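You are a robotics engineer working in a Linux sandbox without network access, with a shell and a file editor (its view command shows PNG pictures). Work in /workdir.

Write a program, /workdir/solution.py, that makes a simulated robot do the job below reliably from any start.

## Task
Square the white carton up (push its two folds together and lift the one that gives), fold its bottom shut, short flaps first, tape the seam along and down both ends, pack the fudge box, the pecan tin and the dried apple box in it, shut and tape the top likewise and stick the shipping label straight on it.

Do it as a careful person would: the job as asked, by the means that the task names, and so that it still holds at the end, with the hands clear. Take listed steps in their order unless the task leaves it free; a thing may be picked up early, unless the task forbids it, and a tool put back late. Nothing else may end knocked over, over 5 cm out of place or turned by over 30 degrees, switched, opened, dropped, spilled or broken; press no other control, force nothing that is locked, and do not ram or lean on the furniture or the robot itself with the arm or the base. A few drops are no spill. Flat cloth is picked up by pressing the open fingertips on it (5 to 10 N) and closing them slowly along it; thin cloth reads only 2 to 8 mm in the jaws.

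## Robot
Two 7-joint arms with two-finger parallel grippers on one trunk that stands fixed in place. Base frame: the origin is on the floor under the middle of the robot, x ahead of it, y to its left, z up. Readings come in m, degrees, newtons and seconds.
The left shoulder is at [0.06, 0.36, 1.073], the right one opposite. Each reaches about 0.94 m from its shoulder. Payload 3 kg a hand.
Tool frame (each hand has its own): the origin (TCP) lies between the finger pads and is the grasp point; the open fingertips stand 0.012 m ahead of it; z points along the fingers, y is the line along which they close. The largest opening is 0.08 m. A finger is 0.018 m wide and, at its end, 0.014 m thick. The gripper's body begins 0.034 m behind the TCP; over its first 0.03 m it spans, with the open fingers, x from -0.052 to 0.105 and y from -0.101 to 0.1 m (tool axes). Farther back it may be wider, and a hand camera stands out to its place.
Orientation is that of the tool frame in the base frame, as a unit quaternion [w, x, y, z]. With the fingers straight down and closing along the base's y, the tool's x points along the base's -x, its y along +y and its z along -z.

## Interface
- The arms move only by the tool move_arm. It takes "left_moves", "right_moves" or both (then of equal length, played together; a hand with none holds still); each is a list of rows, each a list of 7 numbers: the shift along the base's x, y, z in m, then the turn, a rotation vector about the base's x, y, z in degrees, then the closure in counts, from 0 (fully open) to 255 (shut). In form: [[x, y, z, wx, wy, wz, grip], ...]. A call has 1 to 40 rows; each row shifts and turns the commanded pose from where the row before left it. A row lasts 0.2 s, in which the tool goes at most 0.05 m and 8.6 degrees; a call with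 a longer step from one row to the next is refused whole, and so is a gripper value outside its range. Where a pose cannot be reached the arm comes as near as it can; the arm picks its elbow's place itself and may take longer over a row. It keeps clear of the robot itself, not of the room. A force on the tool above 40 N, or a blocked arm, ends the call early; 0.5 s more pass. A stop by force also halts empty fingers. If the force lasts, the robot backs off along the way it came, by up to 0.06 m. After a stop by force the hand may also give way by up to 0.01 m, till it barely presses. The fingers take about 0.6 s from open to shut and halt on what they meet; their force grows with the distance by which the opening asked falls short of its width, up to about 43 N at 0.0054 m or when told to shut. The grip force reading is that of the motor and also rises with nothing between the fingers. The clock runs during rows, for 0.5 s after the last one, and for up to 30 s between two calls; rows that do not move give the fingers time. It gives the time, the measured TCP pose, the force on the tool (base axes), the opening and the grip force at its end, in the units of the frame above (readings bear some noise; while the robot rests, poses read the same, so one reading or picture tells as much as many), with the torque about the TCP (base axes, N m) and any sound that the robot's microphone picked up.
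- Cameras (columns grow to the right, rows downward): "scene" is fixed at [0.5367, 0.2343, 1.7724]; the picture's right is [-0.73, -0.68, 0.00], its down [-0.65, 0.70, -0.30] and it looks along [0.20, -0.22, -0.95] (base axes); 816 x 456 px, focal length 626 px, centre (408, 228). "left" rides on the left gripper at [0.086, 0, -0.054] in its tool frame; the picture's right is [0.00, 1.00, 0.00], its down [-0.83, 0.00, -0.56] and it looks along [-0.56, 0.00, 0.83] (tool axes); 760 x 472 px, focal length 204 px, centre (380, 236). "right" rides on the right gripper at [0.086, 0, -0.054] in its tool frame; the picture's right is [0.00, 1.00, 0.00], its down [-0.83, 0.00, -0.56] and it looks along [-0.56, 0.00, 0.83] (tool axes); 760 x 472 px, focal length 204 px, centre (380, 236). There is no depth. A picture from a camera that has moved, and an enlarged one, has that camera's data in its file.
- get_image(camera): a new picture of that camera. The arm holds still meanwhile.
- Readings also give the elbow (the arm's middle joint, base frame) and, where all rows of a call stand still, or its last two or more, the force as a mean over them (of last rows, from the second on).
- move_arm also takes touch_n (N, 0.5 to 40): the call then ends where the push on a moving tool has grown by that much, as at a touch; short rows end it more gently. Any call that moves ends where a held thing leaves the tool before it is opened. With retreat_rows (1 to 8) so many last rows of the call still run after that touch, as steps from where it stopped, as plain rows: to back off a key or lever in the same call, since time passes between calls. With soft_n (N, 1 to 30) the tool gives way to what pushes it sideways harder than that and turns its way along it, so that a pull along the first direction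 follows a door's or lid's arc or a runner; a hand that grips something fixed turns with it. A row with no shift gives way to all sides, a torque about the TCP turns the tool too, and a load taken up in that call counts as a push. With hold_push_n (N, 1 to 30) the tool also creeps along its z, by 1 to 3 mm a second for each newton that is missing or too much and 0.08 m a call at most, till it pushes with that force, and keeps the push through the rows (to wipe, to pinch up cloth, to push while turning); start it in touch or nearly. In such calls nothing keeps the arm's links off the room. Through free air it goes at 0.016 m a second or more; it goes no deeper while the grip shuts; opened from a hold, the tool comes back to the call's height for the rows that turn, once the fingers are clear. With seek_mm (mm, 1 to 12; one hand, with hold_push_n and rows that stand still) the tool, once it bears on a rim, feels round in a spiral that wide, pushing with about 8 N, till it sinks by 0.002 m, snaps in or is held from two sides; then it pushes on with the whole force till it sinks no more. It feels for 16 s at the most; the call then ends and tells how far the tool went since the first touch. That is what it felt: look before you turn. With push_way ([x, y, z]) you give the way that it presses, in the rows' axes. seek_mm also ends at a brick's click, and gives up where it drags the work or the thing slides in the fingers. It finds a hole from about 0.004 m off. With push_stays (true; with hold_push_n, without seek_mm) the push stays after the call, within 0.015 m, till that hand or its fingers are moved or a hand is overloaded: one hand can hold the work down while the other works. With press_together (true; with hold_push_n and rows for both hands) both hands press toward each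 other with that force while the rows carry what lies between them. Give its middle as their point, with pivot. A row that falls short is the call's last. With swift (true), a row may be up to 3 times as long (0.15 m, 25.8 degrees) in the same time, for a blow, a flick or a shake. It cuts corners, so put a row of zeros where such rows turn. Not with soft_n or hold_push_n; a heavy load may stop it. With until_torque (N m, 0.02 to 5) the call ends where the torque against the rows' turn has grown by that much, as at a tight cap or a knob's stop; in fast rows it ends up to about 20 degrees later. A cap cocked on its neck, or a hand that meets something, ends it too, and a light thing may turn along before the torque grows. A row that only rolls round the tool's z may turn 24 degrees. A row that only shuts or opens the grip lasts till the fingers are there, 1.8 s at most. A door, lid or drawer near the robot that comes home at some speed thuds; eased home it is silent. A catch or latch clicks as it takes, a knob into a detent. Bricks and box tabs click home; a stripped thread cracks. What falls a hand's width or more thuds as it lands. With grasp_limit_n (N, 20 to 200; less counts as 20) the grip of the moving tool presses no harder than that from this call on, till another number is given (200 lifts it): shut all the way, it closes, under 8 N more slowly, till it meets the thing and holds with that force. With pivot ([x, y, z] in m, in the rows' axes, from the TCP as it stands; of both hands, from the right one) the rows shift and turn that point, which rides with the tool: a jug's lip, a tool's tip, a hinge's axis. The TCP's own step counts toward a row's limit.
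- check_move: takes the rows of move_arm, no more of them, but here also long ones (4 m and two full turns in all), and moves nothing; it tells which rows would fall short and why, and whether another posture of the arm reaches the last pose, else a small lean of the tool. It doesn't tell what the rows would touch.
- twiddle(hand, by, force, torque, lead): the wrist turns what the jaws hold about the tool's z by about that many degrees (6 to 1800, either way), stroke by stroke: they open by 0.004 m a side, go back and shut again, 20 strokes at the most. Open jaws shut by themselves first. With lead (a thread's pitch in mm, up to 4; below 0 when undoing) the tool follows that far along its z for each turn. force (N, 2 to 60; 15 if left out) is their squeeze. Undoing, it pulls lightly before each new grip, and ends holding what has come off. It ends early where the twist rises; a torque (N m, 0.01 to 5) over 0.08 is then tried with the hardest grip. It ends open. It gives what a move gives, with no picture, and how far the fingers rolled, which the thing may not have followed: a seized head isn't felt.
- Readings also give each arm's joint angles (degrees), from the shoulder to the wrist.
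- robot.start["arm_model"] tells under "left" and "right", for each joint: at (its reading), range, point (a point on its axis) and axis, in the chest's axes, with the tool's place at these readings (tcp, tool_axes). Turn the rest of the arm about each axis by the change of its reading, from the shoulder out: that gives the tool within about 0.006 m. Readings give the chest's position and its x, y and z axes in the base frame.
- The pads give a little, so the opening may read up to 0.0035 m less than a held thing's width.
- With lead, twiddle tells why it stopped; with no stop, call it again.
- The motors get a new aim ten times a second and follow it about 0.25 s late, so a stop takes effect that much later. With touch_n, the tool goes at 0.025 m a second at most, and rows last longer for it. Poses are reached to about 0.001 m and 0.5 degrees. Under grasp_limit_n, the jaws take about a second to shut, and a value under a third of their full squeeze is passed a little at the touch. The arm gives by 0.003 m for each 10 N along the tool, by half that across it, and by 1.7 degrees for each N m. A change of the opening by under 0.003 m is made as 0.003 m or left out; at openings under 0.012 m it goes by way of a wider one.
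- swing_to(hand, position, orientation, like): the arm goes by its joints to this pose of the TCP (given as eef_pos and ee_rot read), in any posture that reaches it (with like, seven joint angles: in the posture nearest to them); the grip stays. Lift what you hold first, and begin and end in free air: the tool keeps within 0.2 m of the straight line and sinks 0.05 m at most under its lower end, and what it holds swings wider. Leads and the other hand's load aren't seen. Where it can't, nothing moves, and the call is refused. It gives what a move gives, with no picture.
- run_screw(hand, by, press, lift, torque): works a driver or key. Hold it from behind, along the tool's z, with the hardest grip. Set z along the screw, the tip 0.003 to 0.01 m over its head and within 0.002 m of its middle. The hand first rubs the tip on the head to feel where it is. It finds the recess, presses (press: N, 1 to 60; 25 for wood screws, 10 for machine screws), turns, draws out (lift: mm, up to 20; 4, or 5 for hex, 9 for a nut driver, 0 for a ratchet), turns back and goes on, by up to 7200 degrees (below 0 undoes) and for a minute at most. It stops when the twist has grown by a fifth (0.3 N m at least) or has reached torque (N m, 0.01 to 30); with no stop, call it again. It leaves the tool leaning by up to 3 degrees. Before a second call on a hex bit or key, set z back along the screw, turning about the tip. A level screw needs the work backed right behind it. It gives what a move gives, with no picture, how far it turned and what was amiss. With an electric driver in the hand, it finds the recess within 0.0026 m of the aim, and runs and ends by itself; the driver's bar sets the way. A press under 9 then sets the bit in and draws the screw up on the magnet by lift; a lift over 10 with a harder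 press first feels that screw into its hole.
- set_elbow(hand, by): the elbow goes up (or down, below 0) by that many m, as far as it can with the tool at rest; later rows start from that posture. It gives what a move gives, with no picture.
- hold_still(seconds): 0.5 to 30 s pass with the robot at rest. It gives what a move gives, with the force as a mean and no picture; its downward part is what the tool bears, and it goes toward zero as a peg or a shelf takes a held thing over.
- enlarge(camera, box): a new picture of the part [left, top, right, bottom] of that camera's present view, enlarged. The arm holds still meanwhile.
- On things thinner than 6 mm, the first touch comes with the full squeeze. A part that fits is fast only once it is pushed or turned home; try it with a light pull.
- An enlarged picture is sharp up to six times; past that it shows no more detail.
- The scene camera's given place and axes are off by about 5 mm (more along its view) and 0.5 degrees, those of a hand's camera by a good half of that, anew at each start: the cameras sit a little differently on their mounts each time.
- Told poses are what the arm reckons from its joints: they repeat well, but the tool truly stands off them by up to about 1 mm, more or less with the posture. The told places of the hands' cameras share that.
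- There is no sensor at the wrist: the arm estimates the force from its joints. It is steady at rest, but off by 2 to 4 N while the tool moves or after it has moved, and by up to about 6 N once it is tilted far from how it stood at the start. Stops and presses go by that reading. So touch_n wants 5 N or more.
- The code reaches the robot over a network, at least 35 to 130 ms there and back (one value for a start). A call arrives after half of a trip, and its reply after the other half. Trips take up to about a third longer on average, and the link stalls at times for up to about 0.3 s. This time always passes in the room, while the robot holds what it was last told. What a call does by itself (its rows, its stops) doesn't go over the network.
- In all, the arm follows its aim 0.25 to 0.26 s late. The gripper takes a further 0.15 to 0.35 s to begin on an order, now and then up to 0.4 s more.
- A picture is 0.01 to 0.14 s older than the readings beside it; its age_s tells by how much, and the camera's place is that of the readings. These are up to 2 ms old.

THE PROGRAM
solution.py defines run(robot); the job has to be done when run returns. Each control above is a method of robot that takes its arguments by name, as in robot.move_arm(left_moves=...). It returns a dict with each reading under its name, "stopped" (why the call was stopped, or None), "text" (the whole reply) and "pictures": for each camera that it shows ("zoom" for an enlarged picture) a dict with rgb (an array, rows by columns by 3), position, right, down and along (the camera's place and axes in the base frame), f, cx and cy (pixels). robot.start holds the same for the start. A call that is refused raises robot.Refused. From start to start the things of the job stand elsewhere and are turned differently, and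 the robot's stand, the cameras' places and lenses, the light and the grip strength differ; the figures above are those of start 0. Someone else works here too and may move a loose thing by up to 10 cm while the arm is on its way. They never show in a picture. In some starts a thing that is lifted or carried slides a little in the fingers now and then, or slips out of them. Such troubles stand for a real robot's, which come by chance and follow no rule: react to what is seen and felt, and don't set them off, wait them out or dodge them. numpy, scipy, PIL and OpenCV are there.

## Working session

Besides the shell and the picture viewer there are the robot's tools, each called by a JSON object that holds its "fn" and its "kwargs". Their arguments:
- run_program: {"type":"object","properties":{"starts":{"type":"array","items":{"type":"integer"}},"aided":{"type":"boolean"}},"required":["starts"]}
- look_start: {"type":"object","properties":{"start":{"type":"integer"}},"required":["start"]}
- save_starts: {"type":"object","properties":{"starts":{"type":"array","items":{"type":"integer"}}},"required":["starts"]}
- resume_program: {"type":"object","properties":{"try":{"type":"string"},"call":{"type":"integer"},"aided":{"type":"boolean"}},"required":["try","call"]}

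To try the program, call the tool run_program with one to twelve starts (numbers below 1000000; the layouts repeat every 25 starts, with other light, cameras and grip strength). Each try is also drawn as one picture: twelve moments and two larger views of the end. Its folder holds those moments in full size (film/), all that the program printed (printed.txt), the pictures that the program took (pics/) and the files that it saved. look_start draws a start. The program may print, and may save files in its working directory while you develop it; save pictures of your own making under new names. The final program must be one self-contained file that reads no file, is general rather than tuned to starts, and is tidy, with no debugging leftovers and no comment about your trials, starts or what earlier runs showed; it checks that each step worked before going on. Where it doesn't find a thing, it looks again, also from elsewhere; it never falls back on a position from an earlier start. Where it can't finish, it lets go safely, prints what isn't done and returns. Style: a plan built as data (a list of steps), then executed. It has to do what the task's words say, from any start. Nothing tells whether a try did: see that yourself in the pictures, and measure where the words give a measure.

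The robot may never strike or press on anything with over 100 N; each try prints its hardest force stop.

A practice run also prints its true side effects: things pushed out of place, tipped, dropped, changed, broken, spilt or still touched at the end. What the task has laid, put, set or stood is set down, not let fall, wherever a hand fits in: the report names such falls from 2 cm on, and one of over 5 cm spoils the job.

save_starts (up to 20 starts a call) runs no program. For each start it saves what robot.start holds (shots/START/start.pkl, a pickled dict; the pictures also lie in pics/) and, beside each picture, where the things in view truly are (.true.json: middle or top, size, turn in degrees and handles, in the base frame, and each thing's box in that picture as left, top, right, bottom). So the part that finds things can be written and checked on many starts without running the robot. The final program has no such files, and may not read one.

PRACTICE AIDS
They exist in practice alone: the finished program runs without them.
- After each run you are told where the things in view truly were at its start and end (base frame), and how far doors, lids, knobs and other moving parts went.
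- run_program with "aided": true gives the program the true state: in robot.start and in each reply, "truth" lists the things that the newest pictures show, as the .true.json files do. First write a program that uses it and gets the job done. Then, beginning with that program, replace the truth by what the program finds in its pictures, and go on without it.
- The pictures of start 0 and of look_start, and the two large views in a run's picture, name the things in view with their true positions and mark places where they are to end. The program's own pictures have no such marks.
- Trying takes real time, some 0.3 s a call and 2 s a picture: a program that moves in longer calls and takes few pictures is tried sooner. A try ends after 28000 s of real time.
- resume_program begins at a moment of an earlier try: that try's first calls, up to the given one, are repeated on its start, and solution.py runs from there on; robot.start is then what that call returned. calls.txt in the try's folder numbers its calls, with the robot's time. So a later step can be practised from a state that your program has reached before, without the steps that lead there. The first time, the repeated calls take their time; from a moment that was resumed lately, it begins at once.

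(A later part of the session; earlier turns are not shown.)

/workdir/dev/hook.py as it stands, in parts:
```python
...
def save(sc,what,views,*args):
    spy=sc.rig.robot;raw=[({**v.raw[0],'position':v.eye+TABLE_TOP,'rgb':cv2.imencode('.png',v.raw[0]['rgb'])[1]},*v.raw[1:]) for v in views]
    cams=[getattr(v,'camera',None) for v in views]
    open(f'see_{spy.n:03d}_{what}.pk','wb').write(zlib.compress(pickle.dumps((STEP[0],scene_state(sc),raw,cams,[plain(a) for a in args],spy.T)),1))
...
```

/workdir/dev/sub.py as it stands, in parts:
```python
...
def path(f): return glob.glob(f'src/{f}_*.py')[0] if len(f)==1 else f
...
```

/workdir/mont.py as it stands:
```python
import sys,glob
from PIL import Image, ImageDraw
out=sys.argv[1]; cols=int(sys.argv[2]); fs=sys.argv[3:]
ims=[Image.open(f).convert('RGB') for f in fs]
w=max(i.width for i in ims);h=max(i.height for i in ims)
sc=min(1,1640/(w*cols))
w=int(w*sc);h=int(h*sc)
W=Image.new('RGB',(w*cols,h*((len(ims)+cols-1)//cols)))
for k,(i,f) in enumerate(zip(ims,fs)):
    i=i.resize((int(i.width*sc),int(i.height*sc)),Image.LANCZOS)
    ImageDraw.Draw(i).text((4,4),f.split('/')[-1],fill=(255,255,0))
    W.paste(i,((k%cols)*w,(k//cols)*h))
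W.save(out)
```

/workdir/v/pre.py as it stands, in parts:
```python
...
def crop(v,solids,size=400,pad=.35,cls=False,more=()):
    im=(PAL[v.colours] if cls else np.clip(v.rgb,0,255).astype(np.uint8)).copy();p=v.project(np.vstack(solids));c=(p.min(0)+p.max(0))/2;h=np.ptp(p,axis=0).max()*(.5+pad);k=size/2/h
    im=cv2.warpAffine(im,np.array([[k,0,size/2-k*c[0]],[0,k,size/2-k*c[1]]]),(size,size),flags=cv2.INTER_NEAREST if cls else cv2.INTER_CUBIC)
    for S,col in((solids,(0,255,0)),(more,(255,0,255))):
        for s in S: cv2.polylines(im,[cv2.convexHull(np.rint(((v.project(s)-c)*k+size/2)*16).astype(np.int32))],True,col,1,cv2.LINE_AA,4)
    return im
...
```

View /workdir/runs/095_start362/film.png

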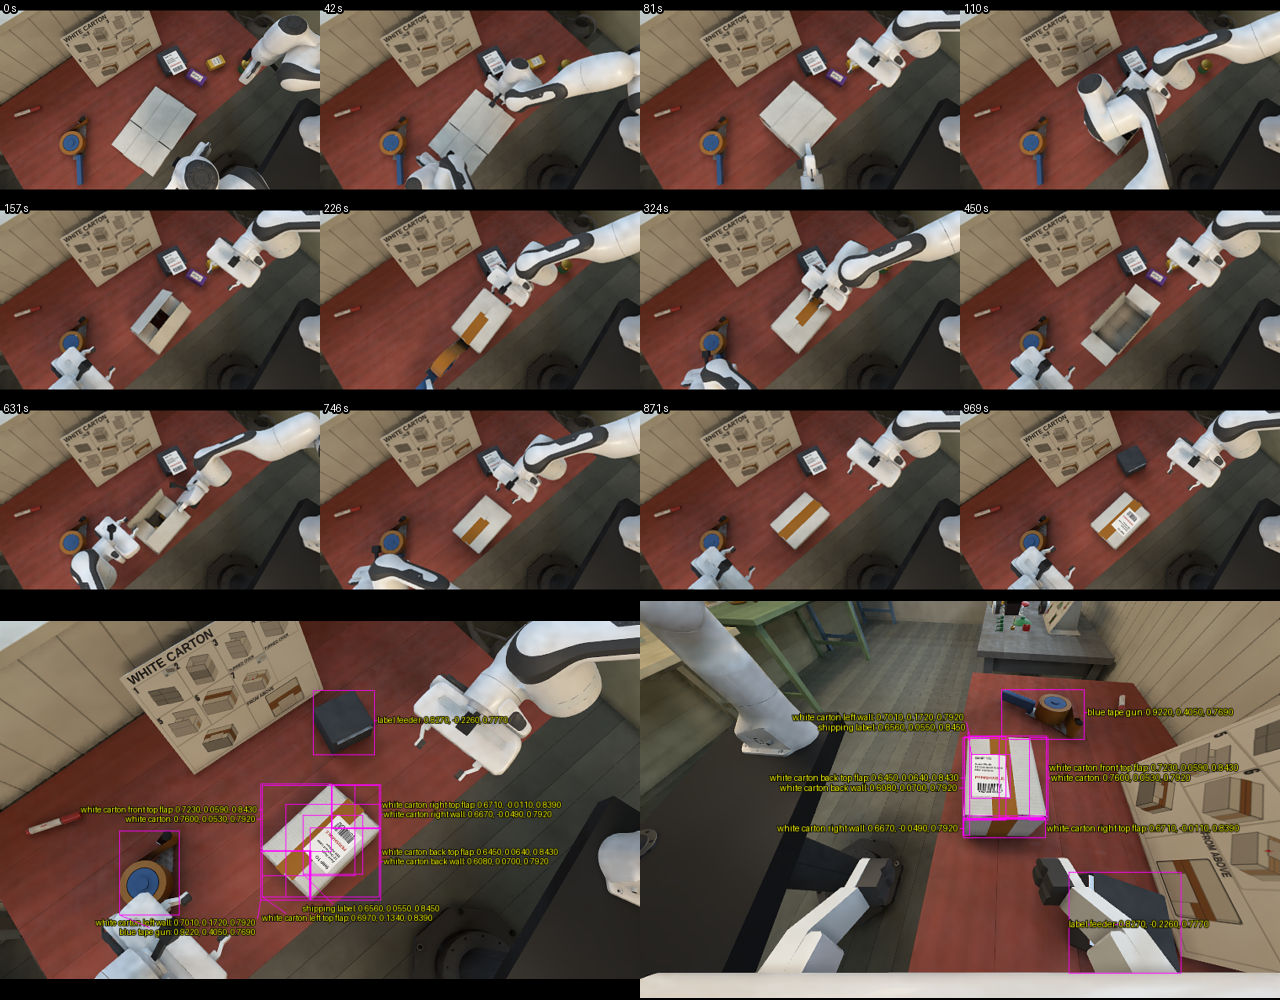

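```bash
cd /workdir && sed -n 448,485p runs/095_start362/calls.txt | tr '\n' ';'; echo; cat runs/095_start362/pics/513_right.json | tr -d ' \n' | cut -c1-400; echo; cat runs/095_start362/pics/529_right.json | tr -d ' \n' | cut -c1-400; python3 mont.py /tmp/m.png 2 runs/095_start362/pics/513_right.png runs/095_start362/pics/529_right.png
```

```text
448 861.4 s move_arm;449 863.8 s move_arm;450 865.1 s move_arm;451 866.5 s move_arm;452 869.2 s move_arm;453 870.0 s move_arm;454 870.8 s move_arm;455 873.3 s swing_to;456 873.4 s get_image;457 873.5 s get_image;458 880.5 s move_arm;459 881.2 s move_arm;460 882.0 s move_arm;461 882.1 s get_image;462 885.5 s move_arm;463 887.1 s move_arm;464 888.5 s move_arm;465 889.7 s move_arm;466 890.4 s move_arm;467 891.2 s move_arm;468 892.4 s move_arm;469 893.5 s move_arm;470 895.1 s move_arm;471 900.9 s move_arm;472 901.0 s get_image;473 901.2 s get_image;474 908.3 s move_arm;475 909.0 s move_arm;476 909.8 s move_arm;477 909.9 s get_image;478 913.4 s move_arm;479 914.9 s move_arm;480 916.6 s move_arm;481 917.6 s move_arm;482 918.4 s move_arm;483 921.9 s move_arm;484 922.0 s get_image;485 925.7 s move_arm;
{"position":[0.6429,-0.2343,1.0102],"right":[-0.6009,0.2943,-0.7432],"down":[-0.0159,0.9251,0.3792],"along":[0.7992,0.2396,-0.5512],"f":204.4,"cx":380.0,"cy":236.0,"age_s":0.027}

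{"position":[0.643,-0.2349,1.011],"right":[-0.6081,0.2851,-0.7409],"down":[-0.0268,0.9254,0.3782],"along":[0.7934,0.2498,-0.555],"f":204.4,"cx":380.0,"cy":236.0,"age_s":0.034}
```

View /tmp/m.png

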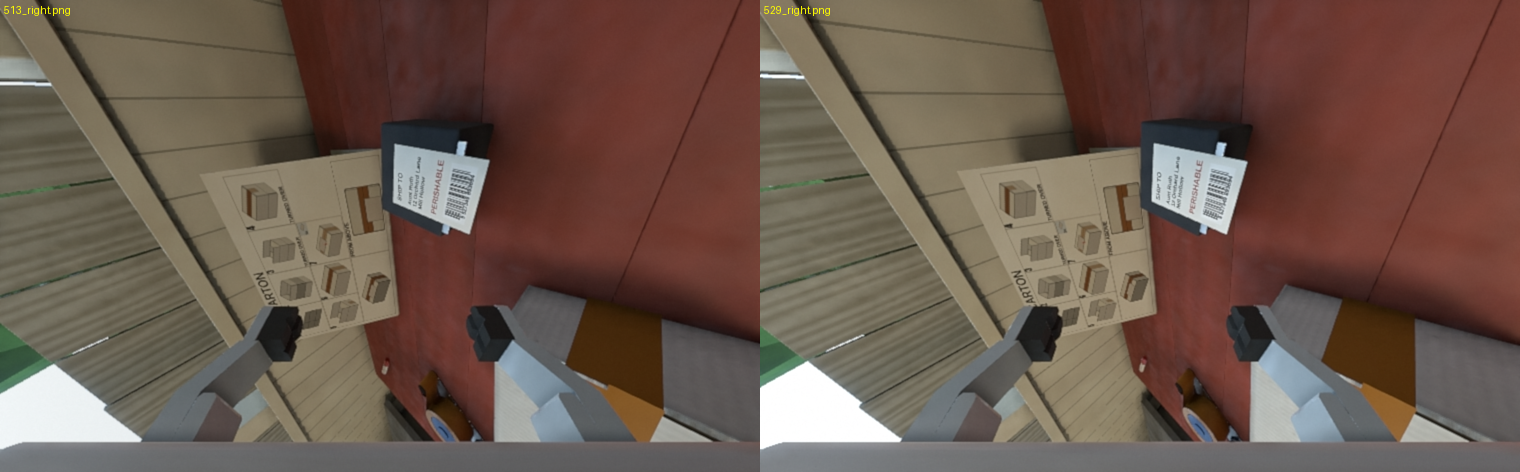

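View /workdir/runs/095_start370/film.png

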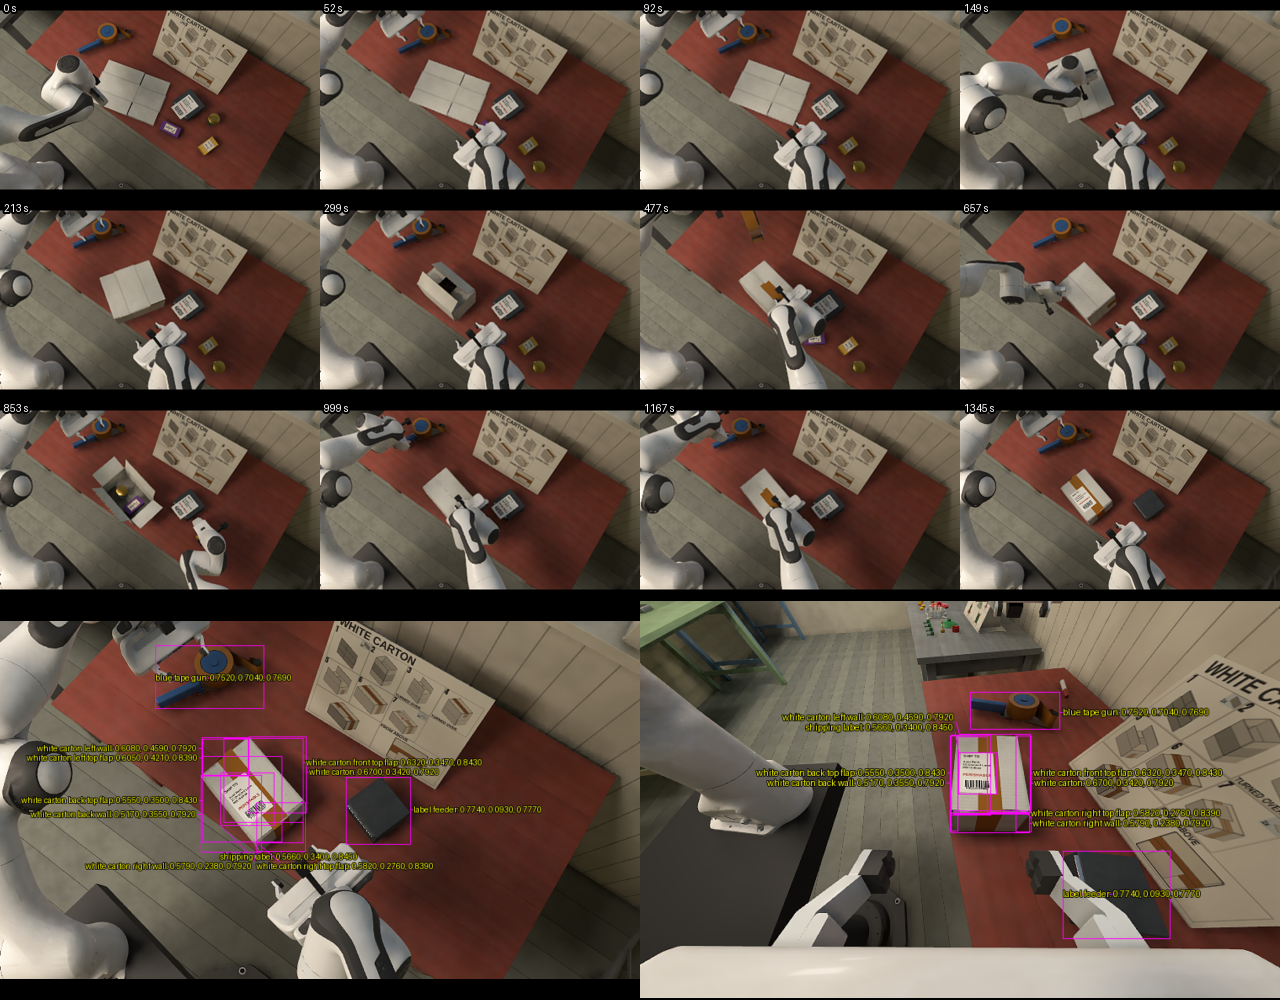

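```bash
cd /workdir && for s in 370 371; do ls runs/095_start$s/pics | grep png | tr '\n' ' '; echo; grep get_image runs/095_start$s/calls.txt | awk '{printf "%s@%d ",$1,$2}'; echo; done; cat mont.py
```

```text
000_left.png 000_right.png 000_scene.png 002_left.png 003_right.png 009_right.png 011_right.png 028_right.png 030_right.png 050_left.png 053_left.png 074_left.png 075_right.png 083_left.png 084_right.png 104_left.png 105_right.png 114_left.png 115_right.png 125_left.png 131_right.png 158_left.png 159_right.png 162_left.png 166_left.png 168_left.png 171_left.png 211_left.png 212_right.png 223_left.png 224_right.png 237_left.png 238_right.png 244_left.png 246_left.png 248_left.png 290_left.png 291_right.png 296_left.png 297_right.png 302_left.png 304_left.png 307_left.png 348_left.png 349_right.png 358_left.png 359_right.png 368_left.png 369_right.png 378_left.png 379_right.png 388_left.png 389_right.png 393_left.png 395_left.png 405_left.png 409_left.png 410_right.png 415_left.png 417_left.png 427_left.png 431_left.png 432_right.png 437_left.png 440_left.png 443_left.png 452_left.png 453_right.png 457_right.png 459_right.png 477_left.png 479_left.png 489_left.png 493_left.png 494_right.png 502_left.png 507_right.png 532_left.png 533_right.png 536_left.png 540_left.png 542_left.png 545_left.png 588_left.png 589_right.png 602_left.png 603_right.png 615_left.png 616_right.png 625_left.png 626_right.png 631_left.png 636_left.png 638_left.png 676_left.png 677_right.png 681_right.png 688_right.png 700_left.png 701_right.png 709_left.png 710_right.png 714_left.png 716_left.png 
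2@3 3@4 7@24 9@26 21@61 23@64 38@97 40@101 57@143 58@143 64@158 65@159 80@213 81@213 89@229 90@229 99@246 104@256 128@299 129@299 132@305 136@309 138@313 140@318 177@389 178@389 188@418 189@418 201@450 202@450 207@457 209@461 211@465 250@539 251@539 256@543 257@543 262@550 264@555 266@559 305@633 306@633 315@650 316@650 324@667 325@667 334@689 335@689 343@707 344@707 348@722 350@724 359@741 363@750 364@750 369@764 371@766 380@783 384@793 385@793 390@807 392@810 395@814 404@829 405@829 409@840 411@843 428@880 430@883 439@899 443@909 444@909 452@924 457@935 481@980 482@980 485@986 489@990 491@994 493@998 535@1076 536@1076 548@1108 549@1108 561@1141 562@1141 571@1156 572@1156 577@1162 581@1168 583@1173 620@1245 621@1245 625@1254 632@1267 643@1297 644@1297 652@1316 653@1316 657@1323 659@1328 
000_left.png 000_right.png 000_scene.png 002_left.png 003_right.png 010_right.png 012_right.png 028_right.png 030_right.png 046_left.png 048_left.png 069_left.png 070_right.png 090_left.png 091_right.png 100_left.png 101_right.png 112_left.png 118_right.png 145_left.png 146_right.png 149_left.png 154_left.png 156_left.png 158_left.png 204_left.png 205_right.png 208_left.png 209_right.png 213_left.png 214_right.png 217_left.png 218_right.png 220_left.png 222_left.png 246_left.png 247_right.png 258_left.png 259_right.png 264_left.png 266_left.png 269_left.png 284_left.png 285_right.png 287_left.png 288_right.png 290_left.png 291_right.png 295_left.png 296_right.png 298_left.png 300_left.png 316_left.png 318_left.png 320_left.png 360_left.png 361_right.png 367_left.png 368_right.png 373_left.png 375_left.png 377_left.png 417_left.png 418_right.png 425_left.png 426_right.png 435_left.png 436_right.png 447_left.png 448_right.png 459_left.png 460_right.png 464_right.png 466_right.png 475_right.png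 479_left.png 480_right.png 483_right.png 485_right.png 496_right.png 498_left.png 499_right.png 501_right.png 503_right.png 515_right.png 520_left.png 521_right.png 527_left.png 532_right.png 555_left.png 556_right.png 559_left.png 563_left.png 565_left.png 568_left.png 612_left.png 613_right.png 621_left.png 622_right.png 633_left.png 634_right.png 639_left.png 641_left.png 643_left.png 684_left.png 685_right.png 687_right.png 694_right.png 706_left.png 707_right.png 715_left.png 716_right.png 720_left.png 722_left.png 
2@3 3@3 8@24 10@27 22@55 24@58 36@82 38@86 54@120 55@121 70@162 71@162 79@179 80@179 89@195 94@205 118@245 119@245 122@250 126@254 128@258 130@263 172@335 173@335 175@337 176@337 180@342 181@343 183@371 184@372 186@377 188@382 210@424 211@424 221@456 222@457 227@462 229@466 231@470 246@491 247@491 249@493 250@493 252@495 253@495 255@525 256@525 258@533 260@537 275@567 277@571 279@574 317@646 318@646 323@649 324@649 329@656 331@659 333@663 371@732 372@732 379@747 380@747 388@762 389@762 400@785 401@785 411@804 412@804 416@815 418@818 427@834 431@844 432@844 434@853 436@855 447@872 449@880 450@880 452@884 454@886 465@908 470@919 471@919 477@932 482@942 504@984 505@984 508@989 512@994 514@997 516@1001 559@1076 560@1076 568@1091 569@1091 579@1114 580@1115 585@1122 587@1125 589@1130 629@1201 630@1202 632@1209 639@1221 650@1250 651@1251 659@1271 660@1271 664@1278 666@1283 
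import sys,glob
from PIL import Image, ImageDraw
out=sys.argv[1]; cols=int(sys.argv[2]); fs=sys.argv[3:]
ims=[Image.open(f).convert('RGB') for f in fs]
w=max(i.width for i in ims);h=max(i.height for i in ims)
sc=min(1,1640/(w*cols))
w=int(w*sc);h=int(h*sc)
W=Image.new('RGB',(w*cols,h*((len(ims)+cols-1)//cols)))
for k,(i,f) in enumerate(zip(ims,fs)):
    i=i.resize((int(i.width*sc),int(i.height*sc)),Image.LANCZOS)
    ImageDraw.Draw(i).text((4,4),f.split('/')[-1],fill=(255,255,0))
    W.paste(i,((k%cols)*w,(k//cols)*h))
W.save(out)
```

```bash
cd /workdir && cat > /tmp/c.py <<'EOF'
import sys
from PIL import Image, ImageDraw
fs=sys.argv[2:];cols=int(sys.argv[1]);w,h=540,405
W=Image.new('RGB',(w*cols,h*((len(fs)+cols-1)//cols)))
for k,f in enumerate(fs):
    s,n=f.split(':');r='095' if '_' not in s else s.split('_')[0];s=s.split('_')[-1]
    i=Image.open(f'runs/{r}_start{s}/pics/{n}.png').convert('RGB').crop((280,115,480,265)).resize((w,h),Image.LANCZOS)
    ImageDraw.Draw(i).text((4,4),f,fill=(255,255,0));W.paste(i,((k%cols)*w,(k//cols)*h))
W.save('/tmp/m.png')
EOF
python3 /tmp/c.py 3 370:237_left 370:290_left 370:348_left 371:298_left 371:360_left 371:417_left
```

```text
(no output)
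```

View /tmp/m.png

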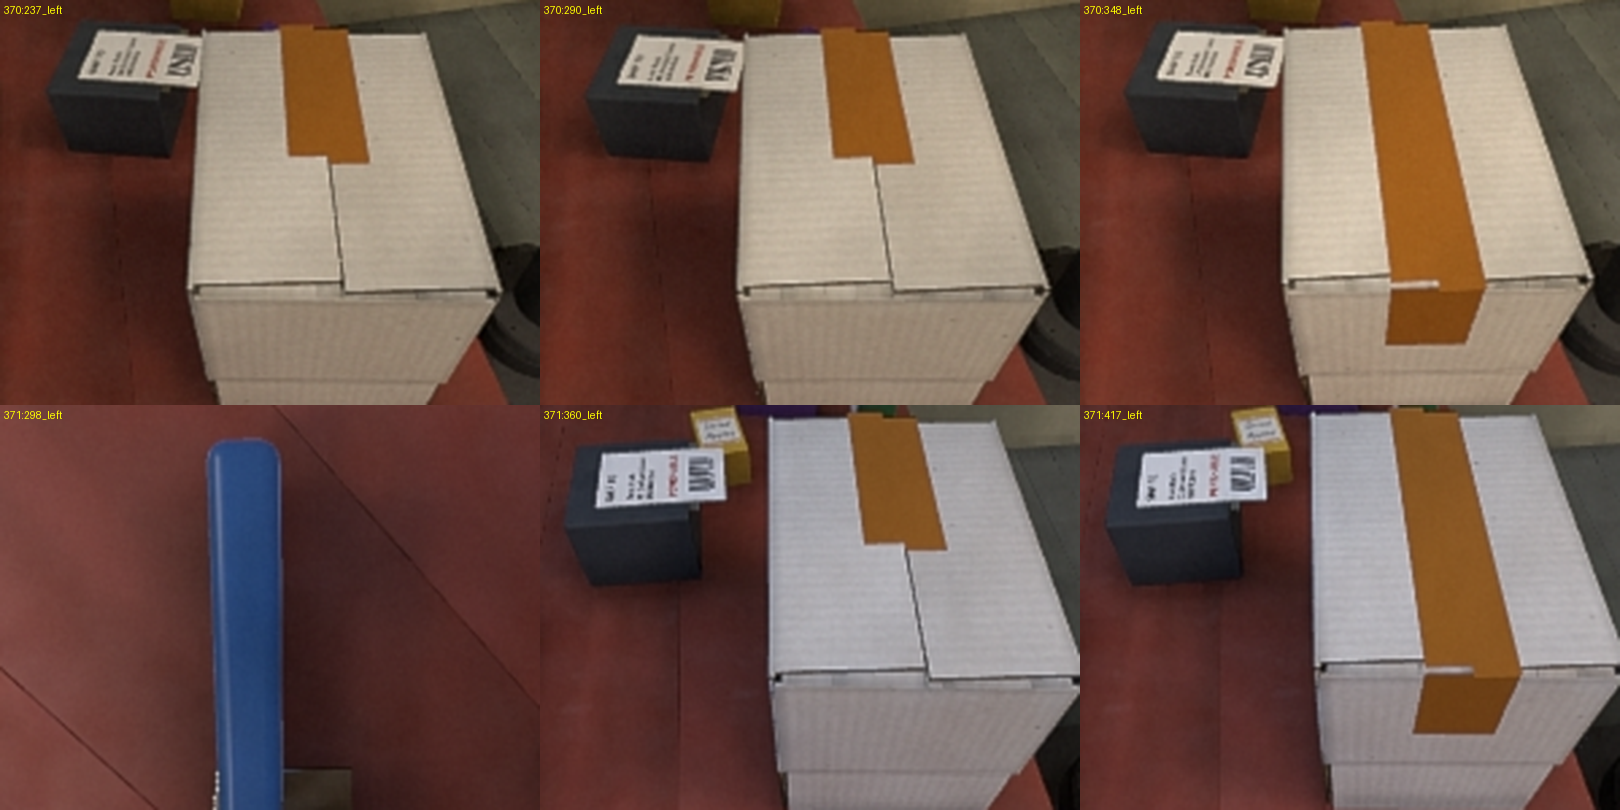

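```bash
cd /workdir && cat > v/ends.py <<'EOF'
import sys,glob,os
from PIL import Image, ImageDraw
run=sys.argv[1];ds=sorted(glob.glob(f'runs/{run}_start*'));w,h=270,230
W=Image.new('RGB',(w*6,h*((len(ds)+2)//3)))
for k,d in enumerate(ds):
    L=sorted(glob.glob(d+'/pics/*_left.png'));pairs=[(l,f"{d}/pics/{int(os.path.basename(l).split('_')[0])+1:03d}_right.png") for l in L]
    pairs=[p for p in pairs if os.path.exists(p[1])]
    for j,f in enumerate(pairs[-1]):
        box=(300,115,480,268) if j==0 else (335,115,515,268)
        i=Image.open(f).convert('RGB').crop(box).resize((w,h),Image.LANCZOS);ImageDraw.Draw(i).text((4,4),d[-3:]+' '+os.path.basename(f),fill=(255,255,0))
        W.paste(i,((k%3*2+j)*w,k//3*h))
W.save('/tmp/m.png')
EOF
python3 v/ends.py 095; ls runs | grep 309; tail -3 runs/*_start309/printed.txt; tail -1 runs/*_start309/calls.txt
```

```text
083_start309
3 5.0 s get_image
```

View /tmp/m.png

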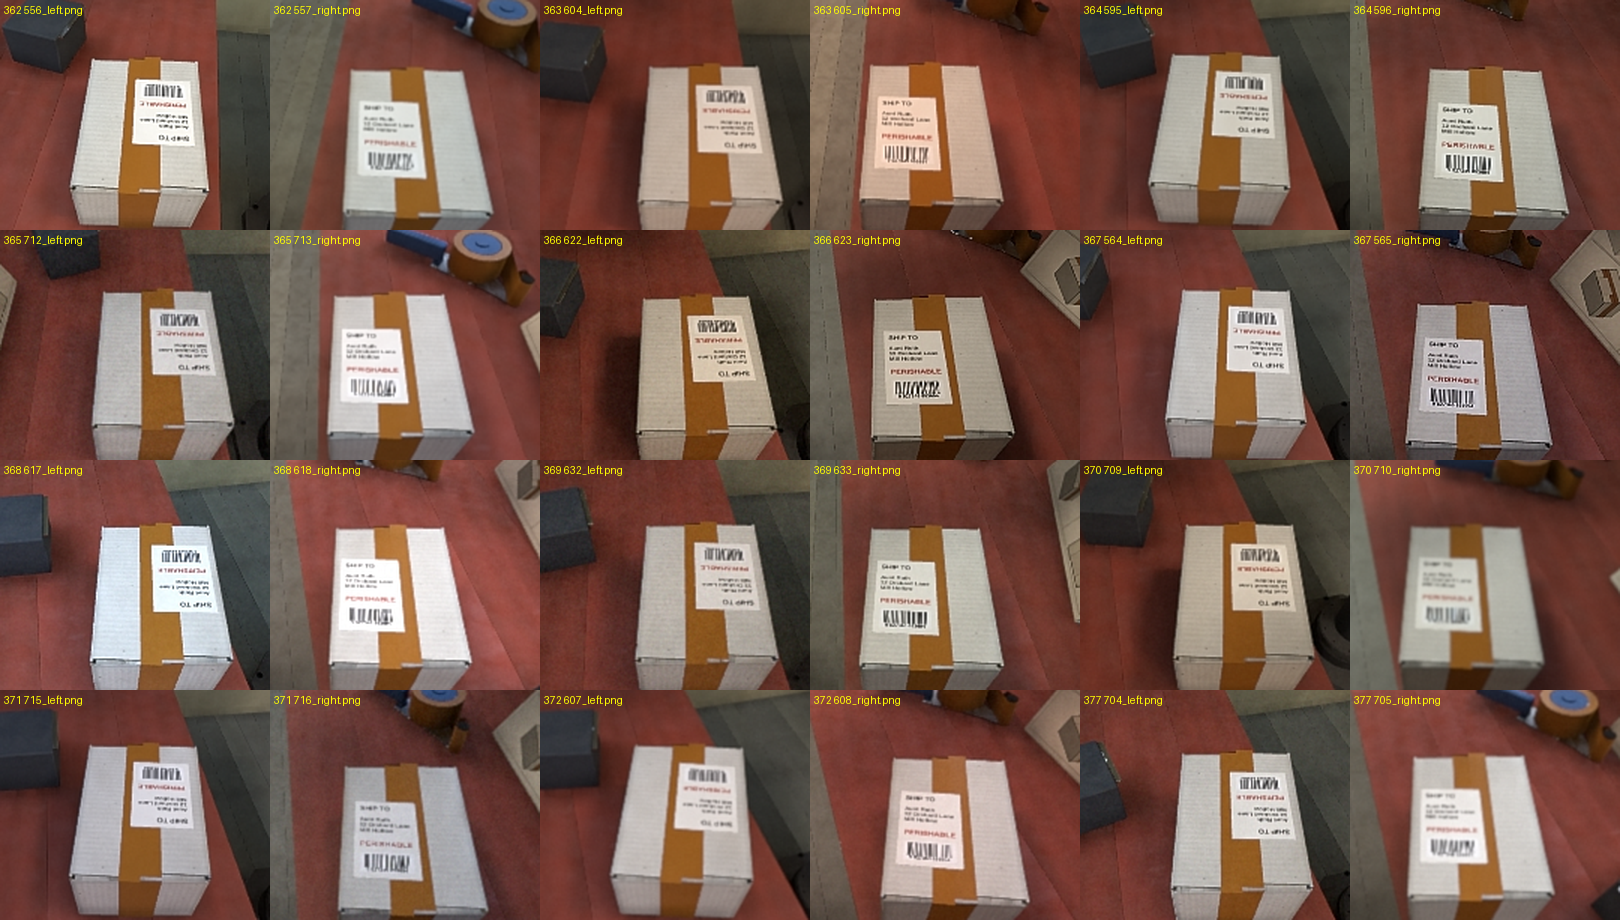

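```bash
cd /workdir && cat > v/mids.py <<'EOF'
import sys,glob,os,numpy as np
from PIL import Image, ImageDraw
run=sys.argv[1];ds=sorted(glob.glob(f'runs/{run}_start*'));w,h=180,180
W=Image.new('RGB',(w*9,h*((len(ds)+2)//3)))
for k,d in enumerate(ds):
    fs=[f for f in sorted(glob.glob(d+'/pics/*.png'),key=lambda f:int(os.path.basename(f).split('_')[0])) if '000_' not in f]
    n=[int(os.path.basename(f).split('_')[0]) for f in fs];left=['left' in f for f in fs]
    pairs=[i for i in range(len(fs)-1) if left[i] and not left[i+1] and n[i+1]==n[i]+1]
    # the short-flap step looks left alone, then right alone, right after a pair
    folds=[i for i in pairs if i+4<len(fs) and left[i+2] and not left[i+3] and 3<n[i+3]-n[i+2]<10 and i+4 in pairs and n[i+4]-n[i+3]>18]
    def tape(i):
        a=np.array(Image.open(fs[i]).convert('RGB').crop((330,115,470,260)),float)+1
        return ((a[...,2]/a[...,1]<.6)&(a[...,0]/a[...,1]>1.3)&(a[...,0]/a[...,1]<2.1)).sum()
    before=[i for i in pairs if i<folds[-1]];m=max(map(tape,before));b=[i for i in before if tape(i)>.85*m][-1]
    for j,(f,box) in enumerate([(fs[b],(305,110,465,270)),(fs[b+1],(335,110,495,270)),(fs[folds[-1]],(335,130,455,250))]):
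        i=Image.open(f).convert('RGB').crop(box).resize((w,h),Image.LANCZOS);ImageDraw.Draw(i).text((4,4),d[-3:]+' '+os.path.basename(f),fill=(255,255,0))
        W.paste(i,((k%3*3+j)*w,k//3*h))
W.save('/tmp/m.png')
EOF
python3 v/mids.py 095
```

```text
(no output)
```

View /tmp/m.png

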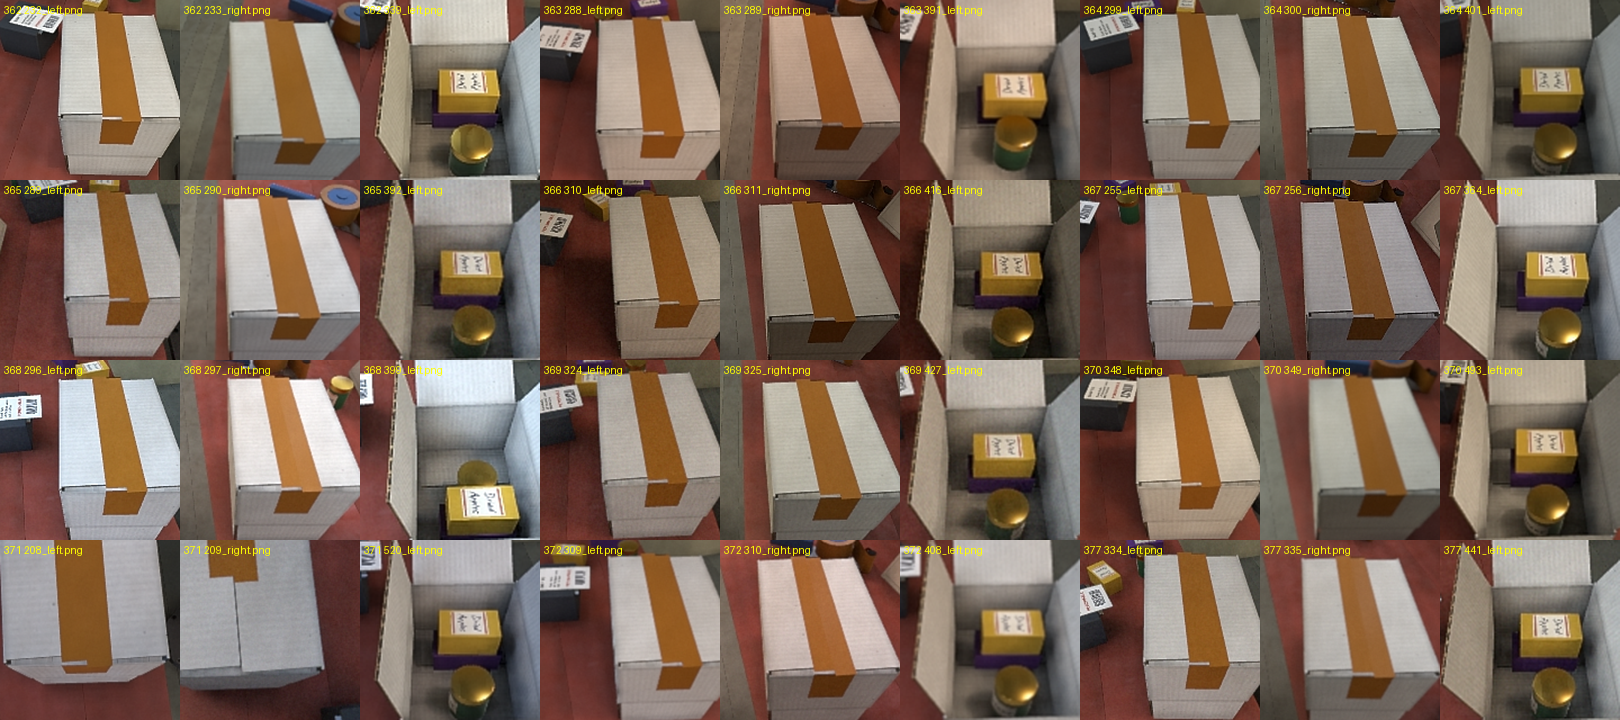

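```bash
cd /workdir && ls runs/095_start368/pics | grep png | awk -F_ '$1>335 && $1<402' | tr '\n' ' '; python3 /tmp/c.py 2 368:399_right 371:418_right; cmp solution.py dev/final_095.py && echo same; df -h /workdir | tail -1
```

```text
338_left.png 339_right.png 344_right.png 346_right.png 355_right.png 359_left.png 360_right.png 365_left.png 367_left.png 376_left.png 378_left.png 379_right.png 384_right.png 386_right.png 395_right.png 399_left.png 400_right.png same
/dev/vda        252G   19G   63G  24% /Traceback (most recent call last):
  File "/tmp/c.py", line 7, in <module>
    i=Image.open(f'runs/{r}_start{s}/pics/{n}.png').convert('RGB').crop((280,115,480,265)).resize((w,h),Image.LANCZOS)
      ~~~~~~~~~~^^^^^^^^^^^^^^^^^^^^^^^^^^^^^^^^^^^
    fp = builtins.open(filename, "rb")
FileNotFoundError: [Errno 2] No such file or directory: 'runs/095_start368/pics/399_right.png'
```

View /tmp/m.png

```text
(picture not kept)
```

```bash
cd /workdir && python3 /tmp/c.py 2 368:400_right 371:418_right
```

```text
(no output)
```

View /tmp/m.png

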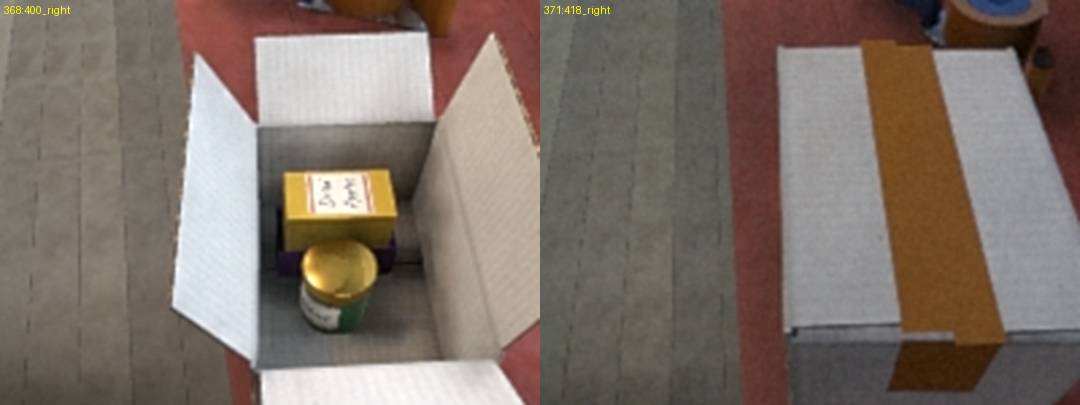

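{"fn": "run_program", "kwargs": {"starts": [373,374,375,376,378,379,380,381,382,383,384,386]}}

```text
start 373: the program ran to its end; ended at 1691 s after 796 calls; force stops 0; side effects: none; picture: runs/096_start373/film.png
truly, at the start (base frame, m): fudge box middle [0.533, -0.323, 0.758], turned -120.0 degrees; white carton inside top [0.664, 0.105, 0.818], turned -106.0 degrees; pecan tin middle [0.549, -0.19, 0.771], turned 29.0 degrees; dried apple box middle [0.662, -0.412, 0.76], turned 108.0 degrees; shipping label middle [0.695, -0.249, 0.815], turned -103.0 degrees; white carton left bottom flap middle [0.635, 0.15, 0.748], turned to 0.0 degrees (shut 90.0, open 0.0); white carton front bottom flap middle [0.622, 0.118, 0.742], turned to 0.0 degrees (shut 90.0, open 0.0); label feeder middle [0.72, -0.255, 0.777], turned -103.0 degrees; white carton back bottom flap middle [0.581, -0.027, 0.751], turned to 0.0 degrees (shut 90.0, open 0.0); white carton left wall middle [0.717, 0.127, 0.748], turned to 2.0 degrees (shut 90.0, open 0.0); white carton right bottom flap middle [0.575, -0.061, 0.744], turned to -0.0 degrees (shut 90.0, open 0.0); white carton back wall middle [0.666, -0.051, 0.751], turned to 178.0 degrees (shut 90.0, open 0.0); white carton right wall middle [0.656, -0.085, 0.744], turned to 2.0 degrees (shut 90.0, open 0.0); white carton left top flap middle [0.798, 0.104, 0.748], turned to 0.0 degrees (shut 90.0, open 0.0); white carton front top flap middle [0.793, 0.069, 0.742], turned to 0.0 degrees (shut 90.0, open 0.0); blue tape gun middle [0.822, 0.323, 0.769], turned -18.0 degrees
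truly, at the end (base frame, m): white carton middle [0.718, 0.079, 0.792], turned -103.0 degrees; shipping label middle [0.613, 0.087, 0.845], turned -13.0 degrees; white carton right top flap middle [0.625, 0.021, 0.839], turned to 89.9 degrees (shut 90.0, open 0.0); white carton left top flap middle [0.66, 0.164, 0.839], turned to 89.9 degrees (shut 90.0, open 0.0); white carton right wall middle [0.618, -0.016, 0.792], turned to 87.4 degrees (shut 90.0, open 0.0); white carton left wall middle [0.667, 0.202, 0.792], turned to 87.4 degrees (shut 90.0, open 0.0); blue tape gun middle [0.824, 0.323, 0.769], turned -17.0 degrees; white carton back top flap middle [0.604, 0.098, 0.843], turned to 90.2 degrees (shut 90.0, open 0.0); white carton front top flap middle [0.681, 0.087, 0.843], turned to 90.2 degrees (shut 90.0, open 0.0); white carton back wall middle [0.567, 0.106, 0.792], turned to 92.6 degrees (shut 90.0, open 0.0); label feeder middle [0.72, -0.255, 0.777], turned -103.0 degrees; white carton back bottom flap middle [0.604, 0.098, 0.742], turned to 90.0 degrees (shut 90.0, open 0.0); white carton front bottom flap middle [0.681, 0.087, 0.742], turned to 90.0 degrees (shut 90.0, open 0.0)
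truly, parts that move: white carton left bottom flap turns from 90 (shut) to 0 (open) degrees: 0 at the start, 0 to 109.4 on the way, 89.7 at the end; white carton front bottom flap turns from 90 (shut) to 0 (open) degrees: 0 at the start, -3.9 to 90.3 on the way, 90 at the end; white carton back bottom flap turns from 90 (shut) to 0 (open) degrees: 0 at the start, -1.2 to 90.3 on the way, 90 at the end; white carton left wall turns from 90 (shut) to 0 (open) degrees: 2 at the start, 2 to 93.3 on the way, 87.4 at the end; white carton right bottom flap turns from 90 (shut) to 0 (open) degrees: -0 at the start, -0 to 107.2 on the way, 89.7 at the end; white carton back wall turns from 90 (shut) to 0 (open) degrees: 178 at the start, 86.7 to 178 on the way, 92.6 at the end; white carton right wall turns from 90 (shut) to 0 (open) degrees: 2 at the start, 2 to 87.5 on the way, 87.4 at the end; white carton left top flap turns from 90 (shut) to 0 (open) degrees: 0 at the start, -125.3 to 101.2 on the way, 89.9 at the end
Could not tape one half of the bottom: a move was stopped (stopped in row 15 (left hand): the held thing left the tool; the commanded pose is now the measured one).
Could not tape one half of the bottom: a move was stopped (stopped in row 19 (left hand): the held thing left the tool; the commanded pose is now the measured one).
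Could not tape one half of the bottom: a move was stopped (stopped in row 18 (left hand): the held thing left the tool; the commanded pose is now the measured one).
Could not tape one half of the bottom: the tape gun can't be reached.
The carton is packed, taped and labelled.

start 374: the program ran to its end; ended at 1015 s after 531 calls; force stops 0; side effects: none; picture: runs/096_start374/film.png
truly, at the start (base frame, m): fudge box middle [0.66, -0.112, 0.758], turned -179.0 degrees; white carton inside top [0.668, 0.237, 0.818], turned -105.0 degrees; pecan tin middle [0.642, -0.259, 0.771], turned -105.0 degrees; dried apple box middle [0.762, -0.257, 0.76], turned -178.0 degrees; shipping label middle [0.868, -0.127, 0.815], turned -83.0 degrees; white carton left bottom flap middle [0.638, 0.282, 0.748], turned to 0.0 degrees (shut 90.0, open 0.0); white carton front bottom flap middle [0.625, 0.249, 0.742], turned to 0.0 degrees (shut 90.0, open 0.0); white carton left wall middle [0.72, 0.26, 0.748], turned to 2.0 degrees (shut 90.0, open 0.0); white carton left top flap middle [0.802, 0.239, 0.748], turned to 0.0 degrees (shut 90.0, open 0.0); white carton back bottom flap middle [0.588, 0.104, 0.751], turned to 0.0 degrees (shut 90.0, open 0.0); white carton front top flap middle [0.797, 0.204, 0.742], turned to 0.0 degrees (shut 90.0, open 0.0); white carton back wall middle [0.674, 0.081, 0.751], turned to 178.0 degrees (shut 90.0, open 0.0); white carton right bottom flap middle [0.583, 0.069, 0.744], turned to -0.0 degrees (shut 90.0, open 0.0); white carton right wall middle [0.665, 0.047, 0.744], turned to 2.0 degrees (shut 90.0, open 0.0); blue tape gun middle [0.787, 0.571, 0.769], turned 6.0 degrees; white carton back top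 flap middle [0.76, 0.059, 0.751], turned to 0.0 degrees (shut 90.0, open 0.0)
truly, at the end (base frame, m): white carton middle [0.752, 0.125, 0.792], turned -95.0 degrees; shipping label middle [0.648, 0.117, 0.845], turned -4.0 degrees; white carton right top flap middle [0.668, 0.055, 0.839], turned to 89.9 degrees (shut 90.0, open 0.0); white carton left top flap middle [0.683, 0.202, 0.839], turned to 89.9 degrees (shut 90.0, open 0.0); white carton right wall middle [0.666, 0.017, 0.792], turned to 87.4 degrees (shut 90.0, open 0.0); white carton left wall middle [0.684, 0.24, 0.792], turned to 87.4 degrees (shut 90.0, open 0.0); white carton back top flap middle [0.637, 0.128, 0.843], turned to 90.2 degrees (shut 90.0, open 0.0); white carton front top flap middle [0.714, 0.128, 0.843], turned to 90.2 degrees (shut 90.0, open 0.0); white carton back wall middle [0.599, 0.131, 0.792], turned to 92.6 degrees (shut 90.0, open 0.0); blue tape gun middle [0.79, 0.572, 0.769], turned 6.0 degrees; white carton back bottom flap middle [0.637, 0.128, 0.742], turned to 90.0 degrees (shut 90.0, open 0.0); white carton front bottom flap middle [0.714, 0.128, 0.742], turned to 90.0 degrees (shut 90.0, open 0.0); label feeder middle [0.894, -0.123, 0.777], turned -83.0 degrees; leaflet middle [1.026, 0.226, 0.873], turned -74.0 degrees
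truly, parts that move: white carton left bottom flap turns from 90 (shut) to 0 (open) degrees: 0 at the start, 0 to 108.7 on the way, 89.7 at the end; white carton front bottom flap turns from 90 (shut) to 0 (open) degrees: 0 at the start, -2.9 to 90.3 on the way, 90 at the end; white carton left wall turns from 90 (shut) to 0 (open) degrees: 2 at the start, 2 to 94.6 on the way, 87.4 at the end; white carton left top flap turns from 90 (shut) to 0 (open) degrees: 0 at the start, -127.2 to 101.2 on the way, 89.9 at the end; white carton back bottom flap turns from 90 (shut) to 0 (open) degrees: 0 at the start, -1.5 to 90.3 on the way, 90 at the end; white carton front top flap turns from 90 (shut) to 0 (open) degrees: 0 at the start, -36.1 to 90.3 on the way, 90.2 at the end; white carton back wall turns from 90 (shut) to 0 (open) degrees: 178 at the start, 85.4 to 178 on the way, 92.6 at the end; white carton right bottom flap turns from 90 (shut) to 0 (open) degrees: -0 at the start, -0 to 106.5 on the way, 89.7 at the end
The carton is packed, taped and labelled.

start 375: the program ran to its end; ended at 1054 s after 537 calls; force stops 0; side effects: none; picture: runs/096_start375/film.png
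truly, at the start (base frame, m): fudge box middle [0.613, -0.236, 0.758], turned -86.0 degrees; white carton inside top [0.684, 0.22, 0.818], turned -93.0 degrees; pecan tin middle [0.697, -0.245, 0.771], turned 3.0 degrees; dried apple box middle [0.693, -0.442, 0.76], turned -48.0 degrees; shipping label middle [0.823, -0.25, 0.815], turned -90.0 degrees; white carton front bottom flap middle [0.64, 0.222, 0.742], turned to 0.0 degrees (shut 90.0, open 0.0); white carton left bottom flap middle [0.645, 0.257, 0.748], turned to 0.0 degrees (shut 90.0, open 0.0); white carton back bottom flap middle [0.633, 0.072, 0.751], turned to 0.0 degrees (shut 90.0, open 0.0); white carton left wall middle [0.73, 0.253, 0.748], turned to 2.0 degrees (shut 90.0, open 0.0); white carton back wall middle [0.722, 0.068, 0.751], turned to 178.0 degrees (shut 90.0, open 0.0)
truly, at the end (base frame, m): white carton middle [0.747, 0.126, 0.792], turned -91.0 degrees; shipping label middle [0.639, 0.111, 0.845], turned -2.0 degrees; white carton right top flap middle [0.667, 0.051, 0.839], turned to 89.9 degrees (shut 90.0, open 0.0); white carton left top flap middle [0.673, 0.198, 0.839], turned to 89.9 degrees (shut 90.0, open 0.0); blue tape gun middle [0.743, 0.437, 0.769], turned -5.0 degrees; white carton right wall middle [0.667, 0.013, 0.792], turned to 87.4 degrees (shut 90.0, open 0.0); white carton left wall middle [0.673, 0.236, 0.792], turned to 87.4 degrees (shut 90.0, open 0.0); white carton back top flap middle [0.631, 0.122, 0.843], turned to 90.2 degrees (shut 90.0, open 0.0); white carton front top flap middle [0.709, 0.127, 0.843], turned to 90.2 degrees (shut 90.0, open 0.0); white carton back wall middle [0.593, 0.123, 0.792], turned to 92.6 degrees (shut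 90.0, open 0.0); white carton back bottom flap middle [0.631, 0.122, 0.742], turned to 90.0 degrees (shut 90.0, open 0.0); label feeder middle [0.849, -0.25, 0.777], turned -90.0 degrees; white carton front bottom flap middle [0.709, 0.127, 0.742], turned to 90.0 degrees (shut 90.0, open 0.0)
truly, parts that move: white carton front bottom flap turns from 90 (shut) to 0 (open) degrees: 0 at the start, -3.4 to 90.3 on the way, 90 at the end; white carton left bottom flap turns from 90 (shut) to 0 (open) degrees: 0 at the start, 0 to 108.3 on the way, 89.7 at the end; white carton back bottom flap turns from 90 (shut) to 0 (open) degrees: 0 at the start, -1.4 to 90.3 on the way, 90 at the end; white carton left wall turns from 90 (shut) to 0 (open) degrees: 2 at the start, 2 to 93.5 on the way, 87.4 at the end; white carton back wall turns from 90 (shut) to 0 (open) degrees: 178 at the start, 86.5 to 178 on the way, 92.6 at the end; white carton left top flap turns from 90 (shut) to 0 (open) degrees: 0 at the start, -125.3 to 101 on the way, 89.9 at the end; white carton front top flap turns from 90 (shut) to 0 (open) degrees: 0 at the start, -35.8 to 90.3 on the way, 90.2 at the end; white carton back top flap turns from 90 (shut) to 0 (open) degrees: 0 at the start, -19.9 to 90.3 on the way, 90.2 at the end
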